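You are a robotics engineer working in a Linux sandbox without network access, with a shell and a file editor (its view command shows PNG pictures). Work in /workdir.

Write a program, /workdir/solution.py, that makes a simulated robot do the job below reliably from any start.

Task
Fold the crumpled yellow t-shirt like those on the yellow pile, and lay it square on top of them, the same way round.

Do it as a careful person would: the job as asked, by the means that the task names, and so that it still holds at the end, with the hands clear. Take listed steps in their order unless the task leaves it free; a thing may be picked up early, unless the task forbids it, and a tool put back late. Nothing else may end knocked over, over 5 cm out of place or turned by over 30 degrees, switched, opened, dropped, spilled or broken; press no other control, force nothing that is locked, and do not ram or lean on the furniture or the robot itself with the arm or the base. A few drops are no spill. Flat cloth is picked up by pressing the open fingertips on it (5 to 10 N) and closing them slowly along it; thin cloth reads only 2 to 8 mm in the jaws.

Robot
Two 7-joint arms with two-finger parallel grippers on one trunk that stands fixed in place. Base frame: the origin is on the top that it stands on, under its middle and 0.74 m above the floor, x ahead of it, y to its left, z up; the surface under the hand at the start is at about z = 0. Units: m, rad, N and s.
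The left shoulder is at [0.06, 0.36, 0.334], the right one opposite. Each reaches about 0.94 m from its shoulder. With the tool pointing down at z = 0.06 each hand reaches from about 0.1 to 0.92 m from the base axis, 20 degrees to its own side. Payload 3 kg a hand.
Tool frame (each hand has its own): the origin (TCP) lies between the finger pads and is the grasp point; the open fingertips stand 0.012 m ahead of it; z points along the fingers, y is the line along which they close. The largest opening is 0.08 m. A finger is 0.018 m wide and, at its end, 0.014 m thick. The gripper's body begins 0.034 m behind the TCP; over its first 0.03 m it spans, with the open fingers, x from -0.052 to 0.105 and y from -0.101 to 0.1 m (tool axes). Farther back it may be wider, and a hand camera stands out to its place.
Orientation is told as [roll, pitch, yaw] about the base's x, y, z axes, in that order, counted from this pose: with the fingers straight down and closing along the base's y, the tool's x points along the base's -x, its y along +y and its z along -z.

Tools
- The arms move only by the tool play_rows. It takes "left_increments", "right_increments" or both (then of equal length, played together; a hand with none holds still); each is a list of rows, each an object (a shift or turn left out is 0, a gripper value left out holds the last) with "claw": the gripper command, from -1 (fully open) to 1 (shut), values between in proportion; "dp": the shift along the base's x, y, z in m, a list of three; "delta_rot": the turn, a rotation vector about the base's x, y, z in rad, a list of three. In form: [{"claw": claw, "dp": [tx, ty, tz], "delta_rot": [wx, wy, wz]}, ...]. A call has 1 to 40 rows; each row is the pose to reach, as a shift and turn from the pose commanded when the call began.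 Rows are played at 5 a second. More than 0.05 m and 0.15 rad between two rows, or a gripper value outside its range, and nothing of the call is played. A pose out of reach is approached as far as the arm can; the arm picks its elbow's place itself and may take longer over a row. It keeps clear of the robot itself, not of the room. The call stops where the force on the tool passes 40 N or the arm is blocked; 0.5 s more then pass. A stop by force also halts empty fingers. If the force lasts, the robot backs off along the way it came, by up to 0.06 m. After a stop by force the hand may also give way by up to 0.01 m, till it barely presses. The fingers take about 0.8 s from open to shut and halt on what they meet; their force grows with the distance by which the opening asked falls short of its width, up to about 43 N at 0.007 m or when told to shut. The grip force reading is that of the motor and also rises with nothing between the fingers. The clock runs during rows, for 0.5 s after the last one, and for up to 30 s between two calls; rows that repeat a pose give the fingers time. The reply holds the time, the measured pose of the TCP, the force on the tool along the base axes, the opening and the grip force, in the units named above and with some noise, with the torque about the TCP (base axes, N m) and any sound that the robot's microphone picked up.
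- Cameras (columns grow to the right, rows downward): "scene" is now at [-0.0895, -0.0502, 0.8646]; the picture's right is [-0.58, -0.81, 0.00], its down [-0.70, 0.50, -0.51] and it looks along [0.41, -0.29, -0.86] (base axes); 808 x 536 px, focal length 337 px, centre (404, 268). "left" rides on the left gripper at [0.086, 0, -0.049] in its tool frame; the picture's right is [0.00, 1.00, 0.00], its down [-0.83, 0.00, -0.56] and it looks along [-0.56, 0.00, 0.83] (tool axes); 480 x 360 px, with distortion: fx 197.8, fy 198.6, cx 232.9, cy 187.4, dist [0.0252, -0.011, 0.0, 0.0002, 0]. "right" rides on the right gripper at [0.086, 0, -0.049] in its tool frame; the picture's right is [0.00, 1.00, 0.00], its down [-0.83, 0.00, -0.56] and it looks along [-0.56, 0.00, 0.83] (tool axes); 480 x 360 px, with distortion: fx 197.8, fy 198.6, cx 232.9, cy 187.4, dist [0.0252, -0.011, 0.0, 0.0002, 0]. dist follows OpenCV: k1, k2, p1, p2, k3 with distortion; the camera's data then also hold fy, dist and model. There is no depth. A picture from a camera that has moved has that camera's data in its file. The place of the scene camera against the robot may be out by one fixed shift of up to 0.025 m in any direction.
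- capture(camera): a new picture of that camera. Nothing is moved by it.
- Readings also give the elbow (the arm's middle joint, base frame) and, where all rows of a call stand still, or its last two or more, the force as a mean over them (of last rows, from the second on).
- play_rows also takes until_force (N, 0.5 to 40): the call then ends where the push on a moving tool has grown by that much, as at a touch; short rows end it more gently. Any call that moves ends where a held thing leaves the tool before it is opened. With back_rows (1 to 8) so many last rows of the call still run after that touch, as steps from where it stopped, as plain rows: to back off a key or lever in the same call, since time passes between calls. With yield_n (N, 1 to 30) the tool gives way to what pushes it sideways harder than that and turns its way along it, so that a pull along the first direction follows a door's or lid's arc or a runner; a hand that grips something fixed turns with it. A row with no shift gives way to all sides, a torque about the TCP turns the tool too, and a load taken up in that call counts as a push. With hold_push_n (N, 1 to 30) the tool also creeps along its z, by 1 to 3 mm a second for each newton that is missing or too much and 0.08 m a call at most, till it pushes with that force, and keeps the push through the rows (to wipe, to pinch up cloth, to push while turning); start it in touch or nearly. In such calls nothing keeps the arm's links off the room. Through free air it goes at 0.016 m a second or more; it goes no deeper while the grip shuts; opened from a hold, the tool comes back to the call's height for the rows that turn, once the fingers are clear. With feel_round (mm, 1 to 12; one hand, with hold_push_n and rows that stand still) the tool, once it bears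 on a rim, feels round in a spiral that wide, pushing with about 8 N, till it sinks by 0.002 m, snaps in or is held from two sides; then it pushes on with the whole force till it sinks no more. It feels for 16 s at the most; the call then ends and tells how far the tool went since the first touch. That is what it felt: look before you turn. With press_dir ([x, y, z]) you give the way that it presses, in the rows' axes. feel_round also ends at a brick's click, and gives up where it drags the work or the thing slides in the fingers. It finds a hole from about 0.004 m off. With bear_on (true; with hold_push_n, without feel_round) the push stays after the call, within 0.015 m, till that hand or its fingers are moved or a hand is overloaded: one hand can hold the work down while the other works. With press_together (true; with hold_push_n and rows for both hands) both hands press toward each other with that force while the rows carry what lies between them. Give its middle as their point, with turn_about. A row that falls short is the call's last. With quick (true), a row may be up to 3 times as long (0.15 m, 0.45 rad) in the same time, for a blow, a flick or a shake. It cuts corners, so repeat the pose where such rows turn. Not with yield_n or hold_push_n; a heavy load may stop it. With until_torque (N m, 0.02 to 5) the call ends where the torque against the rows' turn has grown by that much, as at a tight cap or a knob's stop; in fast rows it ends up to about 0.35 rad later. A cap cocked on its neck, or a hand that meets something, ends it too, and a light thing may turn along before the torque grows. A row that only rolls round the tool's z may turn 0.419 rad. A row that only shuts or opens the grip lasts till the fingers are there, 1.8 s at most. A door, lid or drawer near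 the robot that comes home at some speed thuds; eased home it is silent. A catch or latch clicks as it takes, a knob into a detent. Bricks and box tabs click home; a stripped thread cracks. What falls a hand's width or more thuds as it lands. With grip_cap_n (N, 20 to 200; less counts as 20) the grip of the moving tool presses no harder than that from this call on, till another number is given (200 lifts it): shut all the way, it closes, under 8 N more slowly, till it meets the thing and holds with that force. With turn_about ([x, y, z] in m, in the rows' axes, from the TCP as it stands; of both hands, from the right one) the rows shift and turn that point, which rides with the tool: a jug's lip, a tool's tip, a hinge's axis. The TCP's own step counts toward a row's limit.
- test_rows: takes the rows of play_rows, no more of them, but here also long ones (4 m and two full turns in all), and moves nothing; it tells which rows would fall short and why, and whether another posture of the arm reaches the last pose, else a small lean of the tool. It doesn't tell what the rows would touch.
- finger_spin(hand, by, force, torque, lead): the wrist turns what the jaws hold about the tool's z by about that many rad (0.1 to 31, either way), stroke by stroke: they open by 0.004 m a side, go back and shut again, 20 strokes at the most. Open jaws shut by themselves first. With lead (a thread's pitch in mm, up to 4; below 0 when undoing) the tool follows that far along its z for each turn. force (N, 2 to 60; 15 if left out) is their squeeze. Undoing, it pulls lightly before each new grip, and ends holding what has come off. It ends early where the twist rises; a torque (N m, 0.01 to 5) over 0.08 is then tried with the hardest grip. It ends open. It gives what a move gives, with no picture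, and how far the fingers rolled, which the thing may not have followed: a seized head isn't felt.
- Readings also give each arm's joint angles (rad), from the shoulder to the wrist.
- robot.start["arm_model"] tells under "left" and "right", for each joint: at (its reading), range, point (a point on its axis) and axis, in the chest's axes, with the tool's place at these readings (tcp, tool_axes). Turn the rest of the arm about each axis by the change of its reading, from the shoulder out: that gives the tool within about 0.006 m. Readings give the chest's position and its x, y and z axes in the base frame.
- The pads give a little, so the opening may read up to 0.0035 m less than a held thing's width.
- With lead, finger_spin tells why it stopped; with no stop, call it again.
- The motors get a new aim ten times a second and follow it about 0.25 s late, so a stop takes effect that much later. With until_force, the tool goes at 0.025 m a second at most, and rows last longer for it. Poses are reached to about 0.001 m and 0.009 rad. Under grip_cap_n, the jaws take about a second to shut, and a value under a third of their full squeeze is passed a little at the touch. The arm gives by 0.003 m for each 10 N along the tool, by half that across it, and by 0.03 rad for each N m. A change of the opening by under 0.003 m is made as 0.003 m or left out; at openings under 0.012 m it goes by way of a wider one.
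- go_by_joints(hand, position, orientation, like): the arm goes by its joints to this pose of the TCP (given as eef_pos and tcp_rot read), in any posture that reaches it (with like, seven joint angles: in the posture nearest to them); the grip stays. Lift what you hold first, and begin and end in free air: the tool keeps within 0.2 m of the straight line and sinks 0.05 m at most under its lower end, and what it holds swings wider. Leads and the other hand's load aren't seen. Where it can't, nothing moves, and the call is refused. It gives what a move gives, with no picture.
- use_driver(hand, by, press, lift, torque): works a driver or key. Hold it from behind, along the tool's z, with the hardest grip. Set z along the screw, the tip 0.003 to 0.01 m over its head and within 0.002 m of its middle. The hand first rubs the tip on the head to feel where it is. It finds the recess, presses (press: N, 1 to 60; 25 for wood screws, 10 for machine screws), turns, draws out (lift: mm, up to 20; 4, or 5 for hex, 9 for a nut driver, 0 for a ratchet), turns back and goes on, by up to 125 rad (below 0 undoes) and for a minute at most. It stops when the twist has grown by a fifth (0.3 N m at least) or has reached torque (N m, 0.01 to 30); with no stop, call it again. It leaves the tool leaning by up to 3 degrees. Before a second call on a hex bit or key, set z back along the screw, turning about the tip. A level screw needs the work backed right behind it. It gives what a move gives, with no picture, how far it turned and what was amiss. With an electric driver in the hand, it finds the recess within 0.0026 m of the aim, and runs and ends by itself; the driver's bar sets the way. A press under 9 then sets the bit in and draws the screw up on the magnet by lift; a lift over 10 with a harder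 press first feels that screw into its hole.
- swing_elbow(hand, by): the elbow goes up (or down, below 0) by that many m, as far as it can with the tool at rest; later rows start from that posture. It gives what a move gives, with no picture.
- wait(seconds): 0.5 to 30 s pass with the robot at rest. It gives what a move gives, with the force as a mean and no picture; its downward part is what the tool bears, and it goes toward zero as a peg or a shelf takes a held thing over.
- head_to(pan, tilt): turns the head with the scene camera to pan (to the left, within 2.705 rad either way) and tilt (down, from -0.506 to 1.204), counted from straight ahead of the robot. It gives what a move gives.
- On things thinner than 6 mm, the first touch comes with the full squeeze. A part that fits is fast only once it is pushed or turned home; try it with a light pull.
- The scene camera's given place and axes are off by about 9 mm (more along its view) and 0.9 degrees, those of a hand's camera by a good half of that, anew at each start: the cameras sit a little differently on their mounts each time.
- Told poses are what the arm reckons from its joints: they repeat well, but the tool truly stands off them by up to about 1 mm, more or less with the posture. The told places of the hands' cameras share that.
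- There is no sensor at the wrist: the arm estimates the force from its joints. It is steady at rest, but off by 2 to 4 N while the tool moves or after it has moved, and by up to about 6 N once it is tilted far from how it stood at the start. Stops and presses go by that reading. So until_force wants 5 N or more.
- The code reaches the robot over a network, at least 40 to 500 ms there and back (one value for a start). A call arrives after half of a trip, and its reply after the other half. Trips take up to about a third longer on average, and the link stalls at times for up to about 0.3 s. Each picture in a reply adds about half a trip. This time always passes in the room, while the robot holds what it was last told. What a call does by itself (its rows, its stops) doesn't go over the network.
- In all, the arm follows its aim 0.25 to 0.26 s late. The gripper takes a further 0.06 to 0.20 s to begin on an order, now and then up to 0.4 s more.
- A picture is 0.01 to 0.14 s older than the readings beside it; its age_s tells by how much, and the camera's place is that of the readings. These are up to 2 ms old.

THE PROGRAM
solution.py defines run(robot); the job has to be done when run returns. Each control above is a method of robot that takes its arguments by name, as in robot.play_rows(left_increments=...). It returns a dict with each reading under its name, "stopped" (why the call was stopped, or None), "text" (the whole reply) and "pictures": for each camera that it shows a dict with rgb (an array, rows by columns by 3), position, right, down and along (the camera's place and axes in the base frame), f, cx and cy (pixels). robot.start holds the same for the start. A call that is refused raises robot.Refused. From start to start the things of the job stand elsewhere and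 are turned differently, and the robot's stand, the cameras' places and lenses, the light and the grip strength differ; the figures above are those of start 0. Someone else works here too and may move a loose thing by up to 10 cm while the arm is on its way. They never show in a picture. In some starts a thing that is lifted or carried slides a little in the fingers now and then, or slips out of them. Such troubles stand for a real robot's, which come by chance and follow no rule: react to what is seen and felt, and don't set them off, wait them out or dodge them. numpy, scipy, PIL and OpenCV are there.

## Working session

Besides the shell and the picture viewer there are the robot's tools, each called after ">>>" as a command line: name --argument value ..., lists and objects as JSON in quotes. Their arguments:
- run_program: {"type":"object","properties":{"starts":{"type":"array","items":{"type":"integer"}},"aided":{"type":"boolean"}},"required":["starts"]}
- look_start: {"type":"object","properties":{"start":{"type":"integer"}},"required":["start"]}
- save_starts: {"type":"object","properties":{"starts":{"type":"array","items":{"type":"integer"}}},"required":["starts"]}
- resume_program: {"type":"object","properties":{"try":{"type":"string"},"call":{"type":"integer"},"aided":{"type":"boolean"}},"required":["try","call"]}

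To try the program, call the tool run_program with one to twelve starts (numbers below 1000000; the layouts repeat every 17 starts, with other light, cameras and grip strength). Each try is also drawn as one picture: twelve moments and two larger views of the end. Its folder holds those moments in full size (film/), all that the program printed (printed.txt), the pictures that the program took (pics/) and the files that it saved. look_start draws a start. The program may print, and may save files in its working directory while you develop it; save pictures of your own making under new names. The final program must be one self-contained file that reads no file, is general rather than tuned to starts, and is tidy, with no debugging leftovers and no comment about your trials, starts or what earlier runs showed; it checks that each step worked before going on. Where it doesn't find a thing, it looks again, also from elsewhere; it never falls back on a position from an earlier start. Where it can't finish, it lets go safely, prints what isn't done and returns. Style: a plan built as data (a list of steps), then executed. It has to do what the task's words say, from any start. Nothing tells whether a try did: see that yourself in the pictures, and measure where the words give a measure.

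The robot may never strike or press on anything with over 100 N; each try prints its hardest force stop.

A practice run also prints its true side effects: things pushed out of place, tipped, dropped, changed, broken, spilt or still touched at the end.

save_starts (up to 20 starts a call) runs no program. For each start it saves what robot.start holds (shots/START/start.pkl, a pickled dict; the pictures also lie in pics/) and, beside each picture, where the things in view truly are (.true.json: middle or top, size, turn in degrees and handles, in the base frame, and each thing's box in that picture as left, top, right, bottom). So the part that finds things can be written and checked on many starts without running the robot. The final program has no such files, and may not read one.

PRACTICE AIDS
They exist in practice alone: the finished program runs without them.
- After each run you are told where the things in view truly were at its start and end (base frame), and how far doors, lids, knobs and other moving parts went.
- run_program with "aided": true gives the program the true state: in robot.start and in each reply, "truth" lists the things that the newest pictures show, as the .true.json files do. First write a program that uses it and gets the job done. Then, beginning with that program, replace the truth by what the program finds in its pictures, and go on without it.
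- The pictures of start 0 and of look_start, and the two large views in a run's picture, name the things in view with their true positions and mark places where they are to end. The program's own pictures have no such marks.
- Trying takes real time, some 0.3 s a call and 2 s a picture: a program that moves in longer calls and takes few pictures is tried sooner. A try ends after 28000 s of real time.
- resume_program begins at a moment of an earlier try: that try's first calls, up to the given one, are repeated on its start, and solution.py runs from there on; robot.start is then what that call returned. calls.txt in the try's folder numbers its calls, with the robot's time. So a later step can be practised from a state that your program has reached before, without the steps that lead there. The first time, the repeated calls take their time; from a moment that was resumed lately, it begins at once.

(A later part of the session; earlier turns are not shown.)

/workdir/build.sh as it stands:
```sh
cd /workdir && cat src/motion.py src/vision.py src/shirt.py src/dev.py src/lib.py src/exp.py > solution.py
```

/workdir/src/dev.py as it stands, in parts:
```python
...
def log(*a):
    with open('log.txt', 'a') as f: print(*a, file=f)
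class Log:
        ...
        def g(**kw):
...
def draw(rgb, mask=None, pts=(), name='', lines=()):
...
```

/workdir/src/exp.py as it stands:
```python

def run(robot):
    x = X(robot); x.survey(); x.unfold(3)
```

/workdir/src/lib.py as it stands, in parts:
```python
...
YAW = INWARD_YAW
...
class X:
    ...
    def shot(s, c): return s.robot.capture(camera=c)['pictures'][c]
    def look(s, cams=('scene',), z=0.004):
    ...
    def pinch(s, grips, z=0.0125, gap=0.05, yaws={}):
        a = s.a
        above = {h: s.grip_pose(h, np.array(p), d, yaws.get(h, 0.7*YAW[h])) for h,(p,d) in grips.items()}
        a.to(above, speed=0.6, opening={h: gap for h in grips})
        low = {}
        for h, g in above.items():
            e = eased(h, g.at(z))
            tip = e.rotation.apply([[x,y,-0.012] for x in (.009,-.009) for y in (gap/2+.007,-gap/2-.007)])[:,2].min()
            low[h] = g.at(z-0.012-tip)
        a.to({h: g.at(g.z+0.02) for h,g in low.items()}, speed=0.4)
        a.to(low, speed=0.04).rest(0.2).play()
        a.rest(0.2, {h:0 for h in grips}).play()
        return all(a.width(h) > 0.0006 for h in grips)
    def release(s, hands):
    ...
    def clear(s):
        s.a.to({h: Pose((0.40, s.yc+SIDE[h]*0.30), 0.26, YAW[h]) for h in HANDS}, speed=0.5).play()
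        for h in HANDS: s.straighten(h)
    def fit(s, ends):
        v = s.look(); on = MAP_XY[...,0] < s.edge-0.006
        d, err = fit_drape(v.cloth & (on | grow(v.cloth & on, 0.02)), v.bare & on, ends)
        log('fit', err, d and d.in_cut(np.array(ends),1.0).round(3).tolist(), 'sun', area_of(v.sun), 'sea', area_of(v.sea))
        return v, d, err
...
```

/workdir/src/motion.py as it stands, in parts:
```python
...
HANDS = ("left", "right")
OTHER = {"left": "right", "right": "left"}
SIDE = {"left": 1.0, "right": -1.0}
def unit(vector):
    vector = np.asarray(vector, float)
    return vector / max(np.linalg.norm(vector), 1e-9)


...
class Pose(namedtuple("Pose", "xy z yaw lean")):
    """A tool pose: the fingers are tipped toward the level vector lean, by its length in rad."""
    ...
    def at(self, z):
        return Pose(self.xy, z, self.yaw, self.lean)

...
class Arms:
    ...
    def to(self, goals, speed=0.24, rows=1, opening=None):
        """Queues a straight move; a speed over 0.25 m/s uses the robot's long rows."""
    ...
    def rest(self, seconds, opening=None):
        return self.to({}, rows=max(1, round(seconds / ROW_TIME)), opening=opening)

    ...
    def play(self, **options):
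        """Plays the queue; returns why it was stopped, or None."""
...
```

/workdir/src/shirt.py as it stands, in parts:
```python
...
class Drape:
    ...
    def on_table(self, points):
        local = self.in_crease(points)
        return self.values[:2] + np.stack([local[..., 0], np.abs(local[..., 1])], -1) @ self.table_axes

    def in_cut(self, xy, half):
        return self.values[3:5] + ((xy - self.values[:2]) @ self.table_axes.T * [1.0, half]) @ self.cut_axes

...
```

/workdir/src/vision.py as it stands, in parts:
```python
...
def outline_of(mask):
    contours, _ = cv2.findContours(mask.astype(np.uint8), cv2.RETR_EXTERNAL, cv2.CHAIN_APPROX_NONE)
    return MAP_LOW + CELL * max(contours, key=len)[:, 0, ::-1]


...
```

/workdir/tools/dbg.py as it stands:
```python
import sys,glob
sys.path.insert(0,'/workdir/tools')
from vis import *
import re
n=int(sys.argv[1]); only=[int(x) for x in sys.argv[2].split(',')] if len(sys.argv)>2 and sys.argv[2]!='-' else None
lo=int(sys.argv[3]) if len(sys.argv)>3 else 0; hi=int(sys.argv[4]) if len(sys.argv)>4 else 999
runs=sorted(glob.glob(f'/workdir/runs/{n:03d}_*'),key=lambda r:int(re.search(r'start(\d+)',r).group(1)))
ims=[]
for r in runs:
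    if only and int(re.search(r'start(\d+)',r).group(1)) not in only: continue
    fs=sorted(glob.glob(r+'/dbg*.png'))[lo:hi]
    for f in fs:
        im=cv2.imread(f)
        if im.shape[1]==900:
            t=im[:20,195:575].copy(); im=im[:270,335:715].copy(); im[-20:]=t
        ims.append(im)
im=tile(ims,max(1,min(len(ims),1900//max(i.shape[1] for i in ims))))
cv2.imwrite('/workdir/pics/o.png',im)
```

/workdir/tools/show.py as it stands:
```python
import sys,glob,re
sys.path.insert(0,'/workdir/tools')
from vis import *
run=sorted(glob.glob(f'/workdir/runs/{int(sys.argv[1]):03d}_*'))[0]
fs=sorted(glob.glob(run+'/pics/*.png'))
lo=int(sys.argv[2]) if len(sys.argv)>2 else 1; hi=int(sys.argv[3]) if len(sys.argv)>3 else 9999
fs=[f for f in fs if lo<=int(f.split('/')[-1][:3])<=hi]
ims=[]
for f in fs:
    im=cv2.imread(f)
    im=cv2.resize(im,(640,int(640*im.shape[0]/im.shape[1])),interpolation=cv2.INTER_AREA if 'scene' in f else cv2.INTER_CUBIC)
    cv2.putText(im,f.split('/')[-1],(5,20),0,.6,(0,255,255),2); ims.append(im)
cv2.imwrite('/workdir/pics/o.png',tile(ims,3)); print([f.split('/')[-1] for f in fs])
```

>>> run_program --starts '[4,5,9,10,16,3]' --aided true

```text
start 4: the program ran to its end; ended at 108 s after 55 calls; force stops 0; side effects: none; picture: runs/011_start4/film.png
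truly, at the start (base frame, m): yellow t-shirt middle [0.218, -0.042, 0.026], its own corners (two of the hem, then the upper outer ends) [[0.199, -0.044, 0.001], [0.254, -0.082, 0.001], [0.289, -0.105, 0.005], [0.127, -0.004, 0.001]], the middle of its top edge [0.267, -0.146, 0.001], 24% lying open; folded yellow t-shirt middle [0.305, 0.355, 0.031], turned 91.0 degrees
truly, at the end (base frame, m): yellow t-shirt middle [0.269, 0.003, 0.005], its own corners (two of the hem, then the upper outer ends) [[0.165, 0.239, 0.014], [0.368, 0.046, 0.002], [0.16, -0.225, 0.013], [0.455, 0.112, 0.008]], the middle of its top edge [0.376, -0.129, 0.002], 65% lying open; folded yellow t-shirt middle [0.305, 0.355, 0.031], turned 91.0 degrees; folded yellow t-shirt middle [0.295, 0.351, 0.01], turned 89.0 degrees

start 5: the program ran to its end; ended at 86 s after 45 calls; force stops 0; side effects: none; picture: runs/011_start5/film.png
truly, at the start (base frame, m): yellow t-shirt middle [0.249, 0.113, 0.026], its own corners (two of the hem, then the upper outer ends) [[0.233, 0.123, 0.001], [0.255, 0.06, 0.001], [0.27, 0.021, 0.005], [0.198, 0.198, 0.001]], the middle of its top edge [0.228, 0.0, 0.001], 24% lying open; folded yellow t-shirt middle [0.305, 0.455, 0.031], turned 91.0 degrees; folded yellow t-shirt middle [0.295, 0.451, 0.01], turned 89.0 degrees
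truly, at the end (base frame, m): yellow t-shirt middle [0.318, -0.025, 0.004], its own corners (two of the hem, then the upper outer ends) [[0.46, 0.197, 0.011], [0.221, 0.205, 0.012], [0.322, -0.134, 0.007], [0.532, -0.144, 0.004]], the middle of its top edge [0.286, -0.221, 0.002], 78% lying open; folded yellow t-shirt middle [0.305, 0.455, 0.031], turned 91.0 degrees; folded yellow t-shirt middle [0.295, 0.451, 0.01], turned 89.0 degrees

start 9: the program ran to its end; ended at 76 s after 45 calls; force stops 1, the hardest at 40 N; side effects: none; picture: runs/011_start9/film.png
truly, at the start (base frame, m): yellow t-shirt middle [0.285, -0.027, 0.026], its own corners (two of the hem, then the upper outer ends) [[0.267, -0.025, 0.001], [0.312, -0.073, 0.001], [0.342, -0.103, 0.005], [0.204, 0.03, 0.001]], the middle of its top edge [0.312, -0.139, 0.001], 24% lying open; folded yellow t-shirt middle [0.305, 0.355, 0.031], turned 91.0 degrees
truly, at the end (base frame, m): yellow t-shirt middle [0.311, -0.018, 0.004], its own corners (two of the hem, then the upper outer ends) [[0.44, 0.196, 0.006], [0.219, 0.214, 0.015], [0.338, -0.123, 0.008], [0.51, -0.138, 0.009]], the middle of its top edge [0.268, -0.211, 0.002], 75% lying open; folded yellow t-shirt middle [0.305, 0.355, 0.031], turned 91.0 degrees; folded yellow t-shirt middle [0.295, 0.351, 0.01], turned 89.0 degrees

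start 10: the program ran to its end; ended at 109 s after 54 calls; force stops 0; side effects: none; picture: runs/011_start10/film.png
truly, at the start (base frame, m): yellow t-shirt middle [0.274, -0.002, 0.026], its own corners (two of the hem, then the upper outer ends) [[0.257, 0.004, 0.001], [0.291, -0.053, 0.001], [0.314, -0.088, 0.005], [0.207, 0.07, 0.001]], the middle of its top edge [0.277, -0.117, 0.001], 24% lying open
truly, at the end (base frame, m): yellow t-shirt middle [0.279, 0.014, 0.006], its own corners (two of the hem, then the upper outer ends) [[0.185, 0.229, 0.028], [0.36, 0.06, 0.02], [0.202, -0.238, 0.016], [0.469, 0.128, 0.007]], the middle of its top edge [0.385, -0.112, 0.002], 65% lying open; folded yellow t-shirt middle [0.305, 0.355, 0.031], turned 91.0 degrees; folded yellow t-shirt middle [0.295, 0.351, 0.01], turned 89.0 degrees

start 16: the program ran to its end; ended at 77 s after 46 calls; force stops 2, the hardest at 40 N; side effects: none; picture: runs/011_start16/film.png
truly, at the start (base frame, m): yellow t-shirt middle [0.262, 0.241, 0.026], its own corners (two of the hem, then the upper outer ends) [[0.245, 0.25, 0.001], [0.271, 0.188, 0.001], [0.288, 0.149, 0.005], [0.207, 0.323, 0.001]], the middle of its top edge [0.247, 0.127, 0.001], 24% lying open; folded yellow t-shirt middle [0.305, 0.655, 0.031], turned 91.0 degrees; folded yellow t-shirt middle [0.295, 0.651, 0.01], turned 89.0 degrees
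truly, at the end (base frame, m): yellow t-shirt middle [0.313, -0.02, 0.005], its own corners (two of the hem, then the upper outer ends) [[0.433, 0.209, 0.002], [0.243, 0.207, 0.009], [0.336, -0.136, 0.008], [0.524, -0.13, 0.007]], the middle of its top edge [0.28, -0.217, 0.002], 75% lying open; folded yellow t-shirt middle [0.305, 0.655, 0.031], turned 91.0 degrees; folded yellow t-shirt middle [0.295, 0.651, 0.01], turned 89.0 degrees

start 3: the program ran to its end; ended at 91 s after 45 calls; force stops 0; side effects: none; picture: runs/011_start3/film.png
truly, at the start (base frame, m): yellow t-shirt middle [0.182, 0.085, 0.026], its own corners (two of the hem, then the upper outer ends) [[0.163, 0.086, 0.001], [0.213, 0.041, 0.001], [0.245, 0.014, 0.005], [0.097, 0.135, 0.001]], the middle of its top edge [0.218, -0.024, 0.001], 24% lying open; folded yellow t-shirt middle [0.305, 0.505, 0.031], turned 91.0 degrees; folded yellow t-shirt middle [0.295, 0.501, 0.01], turned 89.0 degrees
truly, at the end (base frame, m): yellow t-shirt middle [0.309, -0.02, 0.005], its own corners (two of the hem, then the upper outer ends) [[0.441, 0.208, 0.003], [0.237, 0.208, 0.017], [0.331, -0.134, 0.009], [0.524, -0.135, 0.004]], the middle of its top edge [0.277, -0.216, 0.002], 76% lying open; folded yellow t-shirt middle [0.305, 0.505, 0.031], turned 91.0 degrees; folded yellow t-shirt middle [0.295, 0.501, 0.01], turned 89.0 degrees
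```

```bash
cd /workdir && python3 tools/dbg.py 011 && grep -E "^(fit|pick)" runs/011_*/log.txt | cut -c1-200
```

```text
runs/011_start10/log.txt:fit 0.008696983136811812 [[0.412, 0.002], [0.021, -0.034]] sun 0.00132 sea 0.0030759999999999997
runs/011_start10/log.txt:pick (np.float64(-0.013001036339733901), array([[ 0.30210441,  0.18352512],
runs/011_start10/log.txt:fit 0.0027128198480157197 [[0.422, 0.13], [0.109, -0.207]] sun 0.0 sea 0.0
runs/011_start10/log.txt:pick None
runs/011_start10/log.txt:fit 0.0031932246516784657 [[0.37, -0.142], [0.078, 0.198]] sun 0.000828 sea 0.0
runs/011_start10/log.txt:pick None
runs/011_start16/log.txt:fit 0.0049333894602737105 [[0.263, -0.334], [0.001, -0.041]] sun 0.0014919999999999998 sea 0.0043159999999999995
runs/011_start16/log.txt:pick (np.float64(0.09001688685393643), array([[ 0.41807996,  0.13451194],
runs/011_start16/log.txt:fit 0.004350674862810107 [[0.397, 0.09], [0.025, 0.072]] sun 0.0 sea 0.0
runs/011_start16/log.txt:pick (np.float64(0.07905545319198465), array([[ 0.3866281 ,  0.1883563 ],
runs/011_start16/log.txt:fit 0.0042250068817297265 [[0.4, 0.093], [0.027, 0.08]] sun 0.0 sea 0.002448
runs/011_start16/log.txt:pick (np.float64(0.08511563864738955), array([[ 0.38911775,  0.18841698],
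runs/011_start3/log.txt:fit 0.003593886652448572 [[0.399, 0.123], [0.025, 0.011]] sun 0.001464 sea 0.0037519999999999997
runs/011_start3/log.txt:pick (np.float64(0.06856892098459642), array([[ 0.41043583,  0.14196608],
runs/011_start3/log.txt:fit 0.005102423959864508 [[0.401, 0.075], [0.028, 0.069]] sun 0.0 sea 0.0
runs/011_start3/log.txt:pick (np.float64(0.06870276283776346), array([[ 0.36884799,  0.19078615],
runs/011_start3/log.txt:fit 0.005104168674076713 [[0.401, 0.091], [0.028, 0.078]] sun 0.0 sea 0.002456
runs/011_start3/log.txt:pick (np.float64(0.09057163760075931), array([[ 0.38479163,  0.18740181],
runs/011_start4/log.txt:fit 0.0030157413142514696 [[0.42, -0.013], [0.023, -0.043]] sun 0.0 sea 0.0
runs/011_start4/log.txt:pick (np.float64(-0.010928272396011195), array([[ 0.26602576,  0.19115118],
runs/011_start4/log.txt:fit 0.0024720455451279137 [[0.384, -0.149], [0.079, 0.202]] sun 0.0 sea 0.0
runs/011_start4/log.txt:pick None
runs/011_start4/log.txt:fit 0.004577402191687913 [[0.432, 0.105], [0.112, -0.227]] sun 0.001488 sea 0.004948
runs/011_start4/log.txt:pick None
runs/011_start5/log.txt:fit 0.00457525013654273 [[0.404, 0.121], [0.023, 0.003]] sun 0.001392 sea 0.003492
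runs/011_start5/log.txt:pick (np.float64(0.0530566232442867), array([[ 0.40671659,  0.13972786],
runs/011_start5/log.txt:fit 0.006560592193196216 [[0.398, 0.085], [0.025, 0.081]] sun 0.0 sea 0.0
runs/011_start5/log.txt:pick (np.float64(0.0747827402168176), array([[ 0.37944567,  0.19472523],
runs/011_start5/log.txt:fit 0.003871125955010448 [[0.404, 0.11], [0.032, 0.09]] sun 0.0 sea 0.0029519999999999998
runs/011_start5/log.txt:pick (np.float64(0.10696198134019687), array([[ 0.40376563,  0.17952647],
runs/011_start9/log.txt:fit 0.005780486102762017 [[0.399, 0.126], [0.026, -0.01]] sun 0.001224 sea 0.004468
runs/011_start9/log.txt:pick (np.float64(0.0743420686290254), array([[ 0.40790106,  0.1321564 ],
runs/011_start9/log.txt:fit 0.005259823642104901 [[0.402, 0.086], [0.03, 0.049]] sun 0.0 sea 0.0
runs/011_start9/log.txt:pick (np.float64(0.06340951490136237), array([[ 0.37775157,  0.1753268 ],
runs/011_start9/log.txt:fit 0.0036885465779980245 [[0.393, 0.097], [0.021, 0.066]] sun 0.0 sea 0.001388
runs/011_start9/log.txt:pick (np.float64(0.08770437600968208), array([[ 0.38983609,  0.18570892],
```

View /workdir/pics/o.png

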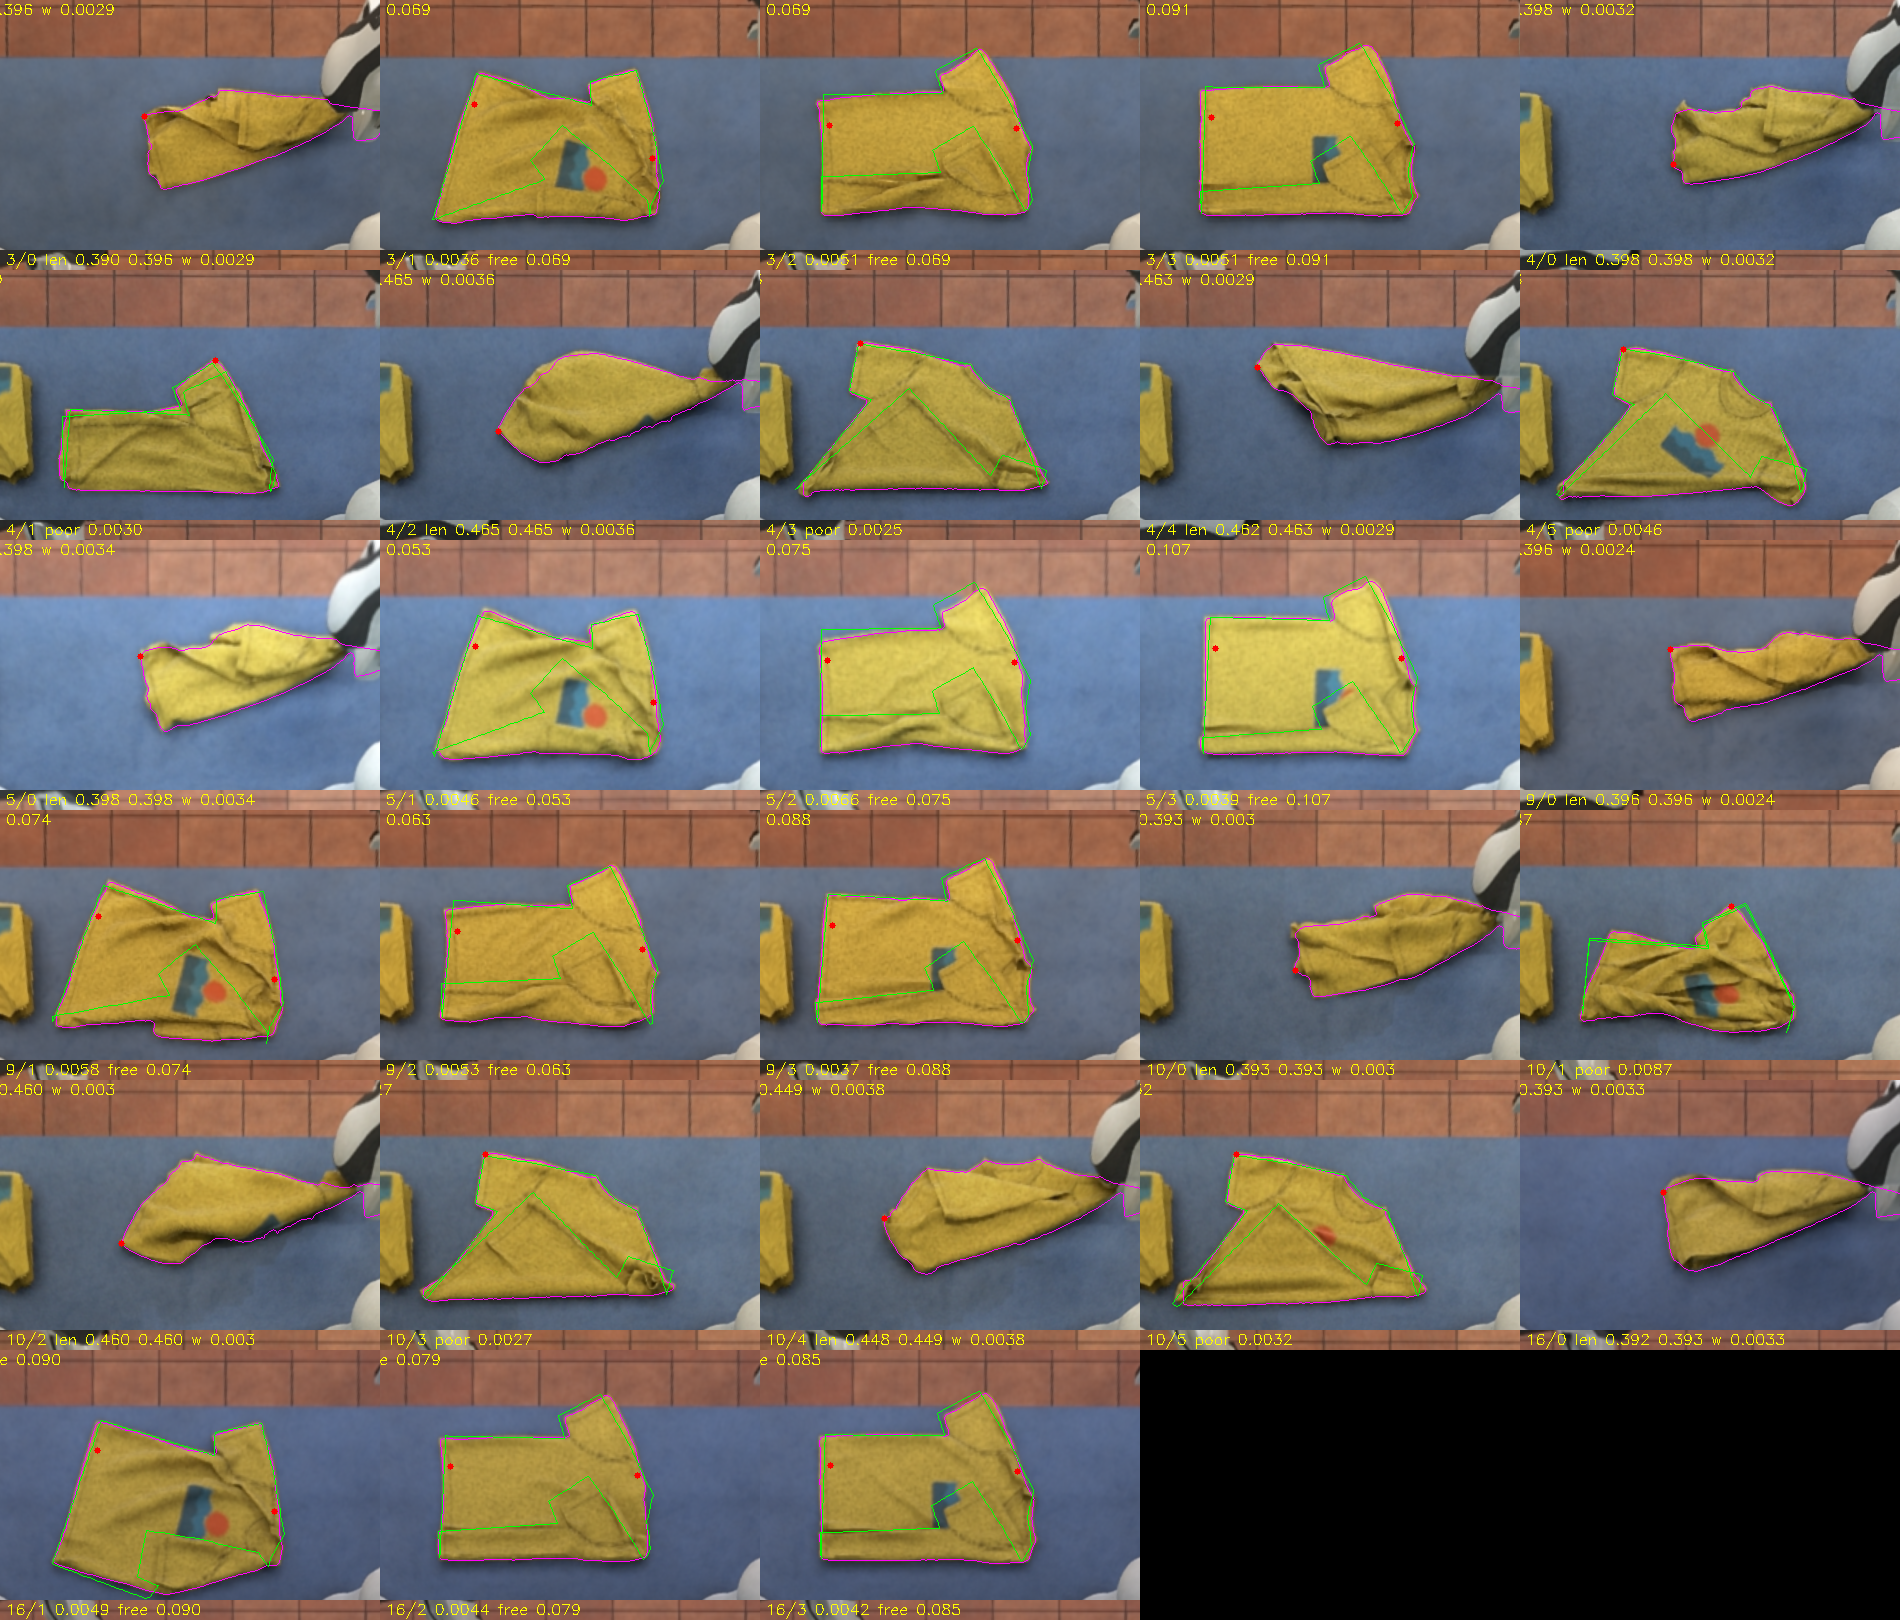

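```bash
cd /workdir && grep -n -B8 -A14 -iE "^#.*(force|blocked)" runs/011_start9/log.txt runs/011_start16/log.txt | cut -d: -f2- | cut -c1-260 | grep -v " T \[" | head -90; cat runs/011_start16/calls.txt | tr '\n' ';'
```

```text
runs/011_start9/log.txt-130-pick (np.float64(0.06340951490136237), array([[ 0.37775157,  0.1753268 ],
runs/011_start9/log.txt-131-       [ 0.34090209, -0.19584851]]))
runs/011_start9/log.txt-132-#36 play_rows  real 289 clock 61.5 
runs/011_start9/log.txt-133-      l [0.3779, 0.1751, 0.0151] [-0.007, 0.0, -1.669] F[-1.4, -1.2, 5.4] w0.0399 g0.0
runs/011_start9/log.txt-134-        ql [0.461, 0.346, 0.028, 2.758, -0.154, 0.047, -1.028]
runs/011_start9/log.txt-135-      r [0.3408, -0.1957, 0.0149] [0.005, -0.002, 1.471] F[1.3, 0.7, 2.1] w0.0402 g0.1
runs/011_start9/log.txt-136-        qr [0.52, 0.311, 0.028, 2.882, 0.086, -0.047, -1.009]
138:#37 play_rows  real 296 clock 62.4 stopped in row 1 (left hand): the force on the tool passed its limit at 40 N (the readings are from after the stop); the commanded pose is now the measured one
runs/011_start9/log.txt-139-      l [0.3784, 0.175, 0.015] [0.0, -0.002, -1.67] F[-0.8, -0.9, 5.3] w0.0195 g0.5
runs/011_start9/log.txt-140-        ql [0.468, 0.347, 0.021, 2.759, -0.157, 0.033, -1.028]
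runs/011_start9/log.txt-141-      r [0.3413, -0.1954, 0.0146] [0.005, -0.005, 1.471] F[-2.1, -2.0, 7.5] w0.0099 g1.7
runs/011_start9/log.txt-142-        qr [0.51, 0.312, 0.037, 2.88, 0.082, -0.049, -1.011]
 1, the hardest at 40 N', 'stopped in row 1 (left hand): the force on the tool passed its limit at 40 N (the readings are from after the stop); the commanded pose is now the measured one']
runs/011_start9/log.txt-145-#38 play_rows  real 316 clock 64.8 
runs/011_start9/log.txt-146-      l [0.4195, 0.1869, 0.3794] [0.002, 0.002, -1.575] F[-2.3, -2.0, -1.0] w0.0036 g8.6
runs/011_start9/log.txt-147-        ql [0.304, -0.496, 0.129, 2.44, 0.063, 1.194, -1.182]
runs/011_start9/log.txt-148-      r [0.4199, -0.1862, 0.3794] [0.0, 0.002, 1.574] F[0.6, -0.2, -0.4] w0.0036 g9.0
runs/011_start9/log.txt-149-        qr [0.476, -0.489, -0.024, 2.438, -0.014, 1.194, -1.112]
 1, the hardest at 40 N']
runs/011_start9/log.txt-152-#39 capture scene real 318 clock None 
--
runs/011_start16/log.txt-88-pick (np.float64(0.09001688685393643), array([[ 0.41807996,  0.13451194],
runs/011_start16/log.txt-89-       [ 0.29758748, -0.21849027]]))
runs/011_start16/log.txt-90-#27 play_rows  real 156 clock 39.1 
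runs/011_start16/log.txt-91-      l [0.4186, 0.1345, 0.0151] [0.0, 0.002, -1.899] F[-0.7, -0.3, 7.3] w0.04 g0.2
runs/011_start16/log.txt-92-        ql [0.463, 0.41, 0.061, 2.594, -0.182, 0.141, -1.203]
runs/011_start16/log.txt-93-      r [0.2979, -0.2185, 0.0172] [0.016, 0.217, 1.243] F[-2.3, 0.2, 7.0] w0.0403 g0.0
runs/011_start16/log.txt-94-        qr [0.415, 0.241, 0.026, 2.885, -0.712, 0.232, -0.091]
96:#28 play_rows  real 167 clock 41.0 stopped in row 1 (right hand): the force on the tool passed its limit at 40 N (the readings are from after the stop); the commanded pose is now the measured one
runs/011_start16/log.txt-97-      l [0.4188, 0.1343, 0.0156] [-0.002, 0.007, -1.903] F[-1.6, -0.5, 2.2] w0.0044 g6.3
runs/011_start16/log.txt-98-        ql [0.471, 0.408, 0.054, 2.59, -0.187, 0.15, -1.197]
runs/011_start16/log.txt-99-      r [0.2974, -0.2182, 0.0174] [0.012, 0.211, 1.246] F[-0.5, -0.2, 5.4] w0.0035 g3.5
runs/011_start16/log.txt-100-        qr [0.419, 0.241, 0.019, 2.889, -0.724, 0.223, -0.082]
 1, the hardest at 40 N', 'stopped in row 1 (right hand): the force on the tool passed its limit at 40 N (the readings are from after the stop); the commanded pose is now the measured one']
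runs/011_start16/log.txt-103-#29 play_rows  real 182 clock 43.4 
runs/011_start16/log.txt-104-      l [0.4231, 0.1865, 0.38] [0.002, 0.0, -1.573] F[-0.7, -2.2, -0.6] w0.0044 g6.6
runs/011_start16/log.txt-105-        ql [0.304, -0.485, 0.126, 2.431, 0.061, 1.19, -1.18]
runs/011_start16/log.txt-106-      r [0.4234, -0.1867, 0.379] [-0.005, 0.002, 1.565] F[-2.2, -1.1, -2.4] w0.0024 g28.1
runs/011_start16/log.txt-107-        qr [0.358, -0.483, 0.077, 2.435, 0.035, 1.185, -1.15]
 1, the hardest at 40 N']
runs/011_start16/log.txt-110-#30 capture scene real 183 clock None 
--
runs/011_start16/log.txt-136-      r [0.3998, -0.2998, 0.2597] [-0.005, 0.002, 1.564] F[-0.7, -0.8, 0.5] w0.0405 g0.1
runs/011_start16/log.txt-137-        qr [0.215, -0.543, -0.042, 2.805, -0.031, 0.874, -1.365]
 1, the hardest at 40 N']
runs/011_start16/log.txt-140-#36 capture scene real 234 clock None 
runs/011_start16/log.txt-141-fit 0.004350674862810107 [[0.397, 0.09], [0.025, 0.072]] sun 0.0 sea 0.0
runs/011_start16/log.txt-142-pick (np.float64(0.07905545319198465), array([[ 0.3866281 ,  0.1883563 ],
runs/011_start16/log.txt-143-       [ 0.36856356, -0.184206  ]]))
144:#37 play_rows  real 245 clock 58.0 stopped in row 7 (left hand): the force on the tool passed its limit at 40 N (the readings are from after the stop); the commanded pose is now the measured one
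runs/011_start16/log.txt-145-      l [0.3862, 0.1882, 0.0151] [0.0, -0.004, -1.621] F[-0.9, -1.2, 4.8] w0.0403 g0.0
runs/011_start16/log.txt-146-        ql [0.422, 0.347, 0.026, 2.759, -0.145, 0.033, -1.031]
runs/011_start16/log.txt-147-      r [0.369, -0.1834, 0.0147] [-0.002, 0.0, 1.515] F[0.0, -0.9, 5.9] w0.0398 g0.0
runs/011_start16/log.txt-148-        qr [0.452, 0.339, 0.005, 2.791, -0.262, 0.01, -0.798]
 2, the hardest at 40 N', 'stopped in row 7 (left hand): the force on the tool passed its limit at 40 N (the readings are from after the stop); the commanded pose is now the measured one']
runs/011_start16/log.txt-151-#38 play_rows  real 274 clock 63.6 
runs/011_start16/log.txt-152-      l [0.3865, 0.1878, 0.0151] [0.002, -0.005, -1.621] F[-2.1, -1.2, 4.7] w0.004 g9.8
runs/011_start16/log.txt-153-        ql [0.424, 0.349, 0.024, 2.759, -0.145, 0.031, -1.03]
runs/011_start16/log.txt-154-      r [0.3686, -0.1837, 0.015] [0.002, -0.002, 1.517] F[-0.6, 1.4, 3.1] w0.0044 g9.3
runs/011_start16/log.txt-155-        qr [0.436, 0.337, 0.017, 2.793, -0.262, 0.014, -0.803]
 2, the hardest at 40 N']
runs/011_start16/log.txt-158-#39 play_rows  real 292 clock 66.0 
1 1.5 s head_to;2 3.3 s play_rows;3 3.3 s capture;4 3.4 s capture;5 6.1 s play_rows;6 6.1 s capture;7 6.2 s capture;8 6.3 s capture;9 8.1 s capture;10 8.2 s capture;11 8.4 s capture;12 11.5 s play_rows;13 12.9 s play_rows;14 18.0 s play_rows;15 18.1 s capture;16 18.2 s capture;17 21.0 s play_rows;18 22.1 s play_rows;19 25.1 s play_rows;20 25.1 s capture;21 31.0 s play_rows;22 31.0 s capture;23 33.4 s play_rows;24 34.5 s go_by_joints;25 35.8 s go_by_joints;26 35.8 s capture;27 39.1 s play_rows;28 41.0 s play_rows;29 43.4 s play_rows;30 43.4 s capture;31 49.3 s play_rows;32 49.3 s capture;33 51.7 s play_rows;34 53.0 s go_by_joints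;35 54.2 s go_by_joints;36 54.3 s capture;37 58.0 s play_rows;38 63.6 s play_rows;39 66.0 s play_rows;40 66.1 s capture;41 71.9 s play_rows;42 71.9 s capture;43 74.4 s play_rows;44 75.6 s go_by_joints;45 76.7 s go_by_joints;46 76.8 s capture;
```

```bash
cd /workdir && ls runs/011_start16/pics | tr '\n' ' '; python3 tools/zoom.py - 0.003 0.14 0.58 -0.30 0.28 $(ls runs/011_start16/pics/*scene.png | tail -4 | sed -n '1p;4p') $(ls runs/011_start3/pics/*scene.png | tail -4 | sed -n '1p;4p') $(ls runs/011_start5/pics/*scene.png | tail -4 | sed -n '1p;4p')
```

```text
000_left.json 000_left.png 000_right.json 000_right.png 000_scene.json 000_scene.png 003_left.json 003_left.png 004_right.json 004_right.png 007_scene.json 007_scene.png 008_left.json 008_left.png 009_right.json 009_right.png 010_scene.json 010_scene.png 011_left.json 011_left.png 012_right.json 012_right.png 017_scene.json 017_scene.png 018_left.json 018_left.png 023_scene.json 023_scene.png 026_scene.json 026_scene.png 030_scene.json 030_scene.png 035_scene.json 035_scene.png 038_scene.json 038_scene.png 042_scene.json 042_scene.png 047_scene.json 047_scene.png 050_scene.json 050_scene.png 054_scene.json 054_scene.png 
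```

View /workdir/pics/o.png

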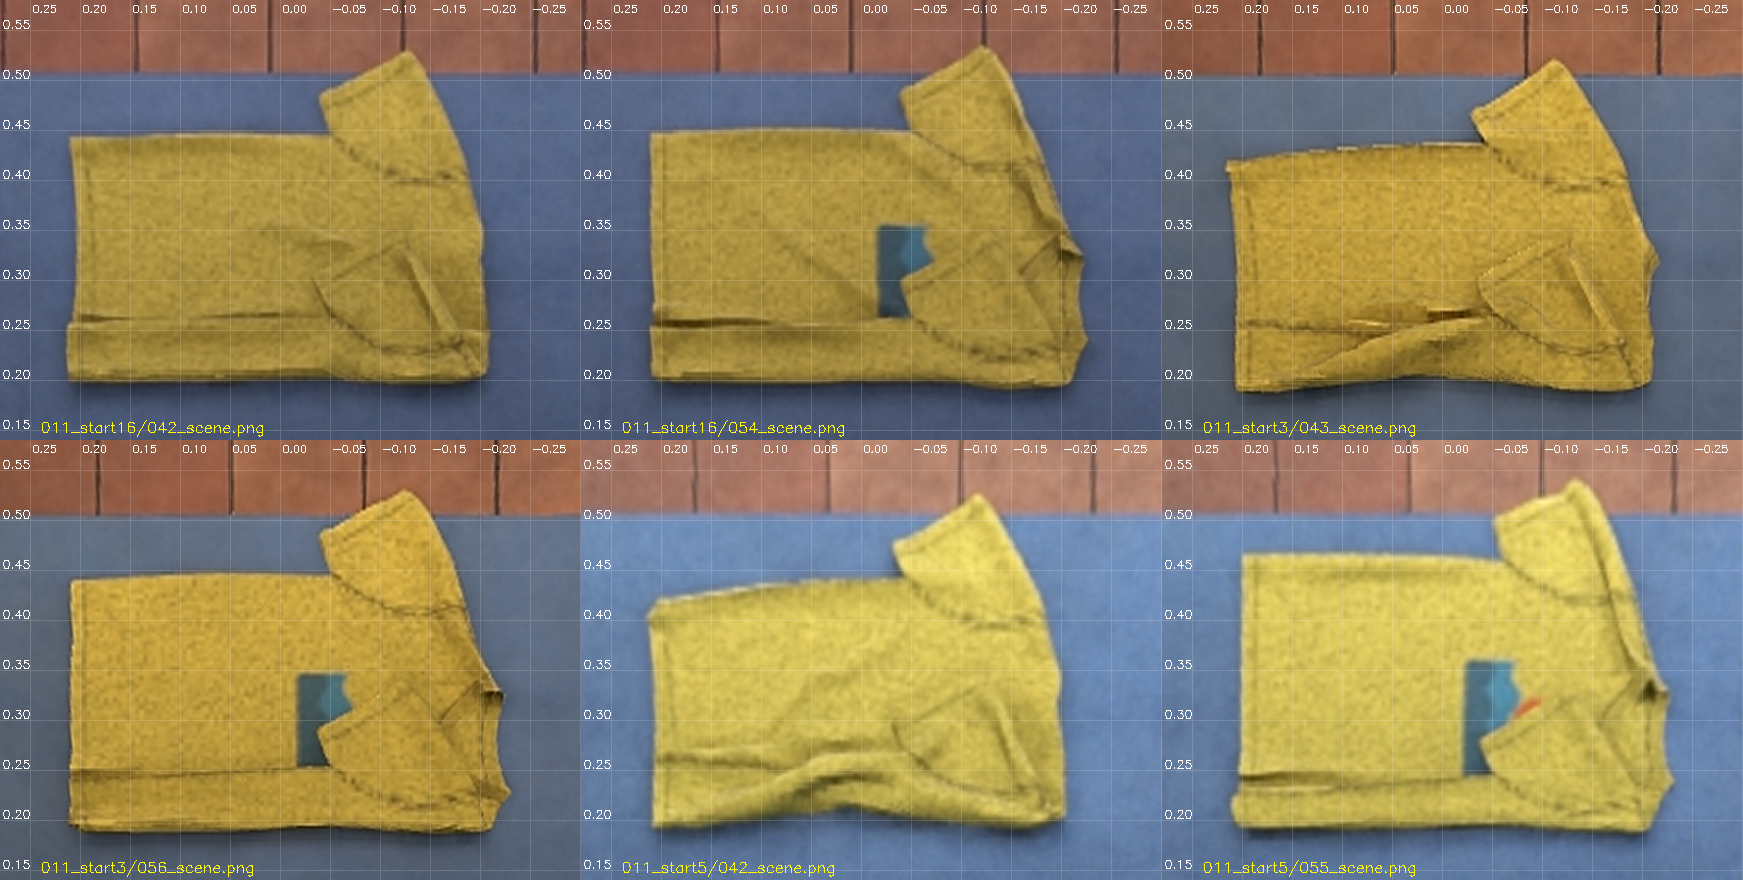

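```bash
cd /workdir && python3 - <<'E'
s=open('src/lib.py').read()
s=s.replace('''        a.to({h: g.at(g.z+0.02) for h,g in low.items()}, speed=0.4)
        a.to(low, speed=0.04).rest(0.2).play()
        a.rest(0.2, {h:0 for h in grips}).play()
''','''        a.to({h: g.at(g.z+0.025) for h,g in low.items()}, speed=0.24).rest(0.2)
        a.to(low, speed=0.045).rest(0.2).play()
        for _ in range(3):
            if not a.rest(0.2, {h:gap/2 for h in grips}).rest(0.2, {h:0 for h in grips}).play(): break
''')
s+='''    def fold_b(s, d, width=0.189):
        a = s.a
        side = -np.sign(d.in_cut(d.values[:2], 1.0)[1])
        out = d.table_axes[1]; along = d.table_axes[0]
        hem = d.on_table(np.array([0.42-0.028, side*(0.152-0.014)]))
        tip, root = d.on_table(np.array([[0.135, side*0.235],[0.09, side*0.155]]))
        sl = root + (tip-root)*min(1.0, (s.edge-0.012-root[0])/(tip[0]-root[0]))
        pts = sorted([hem, sl], key=lambda p: -p[1])
        s.pinch({h: (p, along) for h, p in zip(HANDS, pts)}, gap=0.03, z=0.013, yaws={h: 0 for h in HANDS})
        start = dict(a.goal); R = {h: (start[h].xy - d.values[:2]) @ out - width + 0.005 for h in HANDS}
        log('R', R)
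        for t in np.linspace(0, math.pi, 9)[1:]:
            a.to({h: Pose(start[h].xy - out*R[h]*(1-math.cos(t)), 0.014 + 0.008*t/math.pi + 0.85*R[h]*math.sin(t), start[h].yaw) for h in HANDS}, speed=0.12)
        a.rest(0.2).play(); s.shots()
        a.rest(0.2, {h: 0.03 for h in HANDS}); a.to({h: a.goal[h].at(0.10) for h in HANDS}, speed=0.2); s.clear()
    def shots(s):
        for c in ('scene',)+HANDS: s.shot(c)
    def rect(s, name, z=0.008):
        v = s.look(z=z); box = cv2.boxPoints(cv2.minAreaRect(outline_of(v.cloth).astype(np.float32))).astype(float)
        u, w = box[1]-box[0], box[2]-box[1]
        if abs(u[1]) < abs(w[1]): u, w = w, u
        u = u*np.sign(u[1])
        draw(v.rgb, v.cloth, name=f'{name} {np.linalg.norm(u):.3f} x {np.linalg.norm(w):.3f}', lines=[box]); log(name, box.mean(0), u, w)
        return box.mean(0), unit(u), np.linalg.norm(u), np.linalg.norm(w)
    def cross1(s, hemside):
        a = s.a; c, u, L, W = s.rect('strip'); u = u*hemside
        h = 'right' if hemside > 0 else 'left'
        a.to({OTHER[h]: Pose((0.42, -SIDE[h]*0.5), 0.26, YAW[OTHER[h]])}, speed=0.5)
        s.pinch({h: (c + u*(L/2-0.024), u)}, gap=0.03, z=0.013, yaws={h: 0})
        st = a.goal[h]; R = L/2-0.024
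        for t in np.linspace(0, math.pi, 11)[1:]:
            a.to({h: Pose(st.xy - u*R*(1-math.cos(t)), 0.014 + 0.016*t/math.pi + 0.8*R*math.sin(t), st.yaw)}, speed=0.15)
            if abs(t-math.pi/2) < 0.01: a.play(); s.shot('scene')
        a.rest(0.2).play(); s.shots()
        a.rest(0.2, {h: 0.03}); a.to({h: a.goal[h].at(0.11)}, speed=0.2); s.clear()
'''
open('src/lib.py','w').write(s)
open('src/exp.py','w').write('''
def run(robot):
    x = X(robot, '011_start16'); x.a.goal = {h: Pose(g.xy, g.z, g.yaw) for h,g in x.a.goal.items()}
    v, d, err = x.fit([np.array([0.2,0.186]), np.array([0.2,-0.186])])
    x.fold_b(d); x.shots()
    x.cross1(1); x.rect('bundle', 0.015); x.shots()
''')
E
sh build.sh
```

```text
(no output)
```

>>> resume_program --try "011_start16" --call 35 --aided true

```text
start 16: the program ran to its end; ended at 86 s after 27 calls; force stops 1, the hardest at 40 N; side effects: none; picture: runs/012_start16/film.png
truly, at the start (base frame, m): yellow t-shirt middle [0.262, 0.241, 0.026], its own corners (two of the hem, then the upper outer ends) [[0.245, 0.25, 0.001], [0.271, 0.188, 0.001], [0.288, 0.149, 0.005], [0.207, 0.323, 0.001]], the middle of its top edge [0.247, 0.127, 0.001], 24% lying open; folded yellow t-shirt middle [0.305, 0.655, 0.031], turned 91.0 degrees; folded yellow t-shirt middle [0.295, 0.651, 0.01], turned 89.0 degrees
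truly, at the end (base frame, m): yellow t-shirt middle [0.28, -0.07, 0.018], its own corners (two of the hem, then the upper outer ends) [[0.288, -0.058, 0.043], [0.304, -0.016, 0.055], [0.305, -0.119, 0.016], [0.337, -0.109, 0.015]], the middle of its top edge [0.284, -0.198, 0.002], 24% lying open; folded yellow t-shirt middle [0.305, 0.655, 0.031], turned 91.0 degrees; folded yellow t-shirt middle [0.295, 0.651, 0.01], turned 89.0 degrees
```

```bash
cd /workdir && grep -v " T \[" runs/012_start16/log.txt | grep -v "  q[lr] " | cut -c1-200; python3 tools/show.py 12
```

```text
#1 capture scene real 1 clock None 
fit 0.004319293917379919 [[0.397, 0.094], [0.025, 0.076]] sun 0.0 sea 0.0
#2 play_rows  real 9 clock 58.6 
      l [0.4319, 0.17, 0.0151] [-0.003, -0.004, -0.004] F[-0.3, -0.1, 6.5] w0.0304 g0.1
      r [0.4923, -0.1033, 0.0148] [-0.002, 0.002, 0.002] F[-2.1, -1.6, 4.7] w0.0304 g0.2
      ['stops so far: 1, the hardest at 40 N']
#3 play_rows  real 16 clock 60.2 
      l [0.4317, 0.1692, 0.0152] [-0.005, 0.0, -0.005] F[1.1, -2.9, 5.6] w0.0033 g27.7
      r [0.4919, -0.1034, 0.0149] [0.004, -0.007, 0.002] F[-0.1, -0.5, 4.0] w0.0033 g28.3
      ['stops so far: 1, the hardest at 40 N']
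R {'left': np.float64(0.048261446224718334), 'right': np.float64(0.1088429817833404)}
#4 play_rows  real 34 clock 64.2 
      l [0.3351, 0.1702, 0.0222] [-0.004, 0.003, -0.004] F[-2.3, -2.0, 2.0] w0.0033 g27.4
      r [0.274, -0.103, 0.0226] [-0.004, 0.0, -0.002] F[0.2, 0.9, 4.1] w0.0033 g28.2
      ['stops so far: 1, the hardest at 40 N']
#5 capture scene real 36 clock None 
#6 capture left real 37 clock None 
#7 capture right real 38 clock None 
#8 play_rows  real 51 clock 68.1 
      l [0.3996, 0.2998, 0.2602] [0.0, -0.007, -1.576] F[-1.7, -0.8, 0.7] w0.0301 g0.0
      r [0.3989, -0.3006, 0.2602] [0.0, -0.004, 1.573] F[-1.5, 0.8, -0.2] w0.0304 g0.1
      ['stops so far: 1, the hardest at 40 N']
#9 go_by_joints  real 52 clock 69.2 
      l [0.3996, 0.2999, 0.2603] [0.0, -0.003, -1.57] F[0.3, -2.5, 1.0] w0.0301 g0.0
      r [0.399, -0.3006, 0.2603] [0.0, -0.002, 1.569] F[-1.3, 0.3, 0.2] w0.0304 g0.1
      ['stops so far: 1, the hardest at 40 N']
#10 capture scene real 53 clock None 
#11 capture left real 53 clock None 
#12 capture right real 54 clock None 
#13 capture scene real 55 clock None 
strip [0.27925521 0.00648417] [-0.0105474   0.41398603] [0.16288787 0.00415   ]
#14 play_rows  real 60 clock 73.7 
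      l [0.4193, 0.4997, 0.2596] [0.0, 0.002, -1.573] F[-2.9, -0.5, 1.2] w0.0301 g0.0
      r [0.2734, 0.189, 0.0147] [0.0, -0.004, 0.03] F[0.2, -0.3, 5.3] w0.0304 g0.1
      ['stops so far: 1, the hardest at 40 N']
#15 play_rows  real 67 clock 75.4 
      r [0.2739, 0.1896, 0.0147] [-0.003, -0.005, 0.029] F[-0.3, -0.8, 5.1] w0.0024 g28.1
      ['stops so far: 1, the hardest at 40 N']
#16 play_rows  real 81 clock 78.0 
      r [0.2776, 0.0058, 0.1689] [-0.005, -0.003, 0.029] F[-0.4, 0.3, -1.6] w0.0024 g27.7
      ['stops so far: 1, the hardest at 40 N']
#17 capture scene real 82 clock None 
#18 play_rows  real 96 clock 80.9 
      r [0.2829, -0.1773, 0.0302] [0.0, 0.157, 0.024] F[-1.5, -0.6, 0.4] w0.0024 g27.8
      ['stops so far: 1, the hardest at 40 N']
#19 capture scene real 98 clock None 
#20 capture left real 99 clock None 
#21 capture right real 100 clock None 
#22 play_rows  real 113 clock 84.7 
      l [0.4001, 0.2998, 0.2597] [0.0, 0.003, -1.573] F[-0.8, -1.4, 2.0] w0.0301 g0.1
      r [0.3995, -0.3012, 0.2604] [0.003, -0.007, 1.579] F[-1.2, 0.1, -0.6] w0.0304 g0.1
      ['stops so far: 1, the hardest at 40 N']
#23 go_by_joints  real 113 clock 85.8 
      l [0.4001, 0.3003, 0.2598] [0.0, 0.0, -1.574] F[-0.8, -1.9, 1.3] w0.0301 g0.1
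      r [0.3994, -0.3009, 0.26] [0.003, -0.005, 1.583] F[-0.7, -0.5, -0.1] w0.0304 g0.0
      ['stops so far: 1, the hardest at 40 N']
#24 capture scene real 114 clock None 
bundle [ 0.28299999 -0.06299999] [0.    0.266] [0.17000002 0.        ]
#25 capture scene real 115 clock None 
#26 capture left real 116 clock None 
#27 capture right real 116 clock None 
['044_scene.png', '049_scene.png', '050_left.png', '051_right.png', '054_scene.png', '055_left.png', '056_right.png', '057_scene.png', '062_scene.png', '064_scene.png', '065_left.png', '066_right.png', '069_scene.png', '070_scene.png', '071_left.png', '072_right.png']
```

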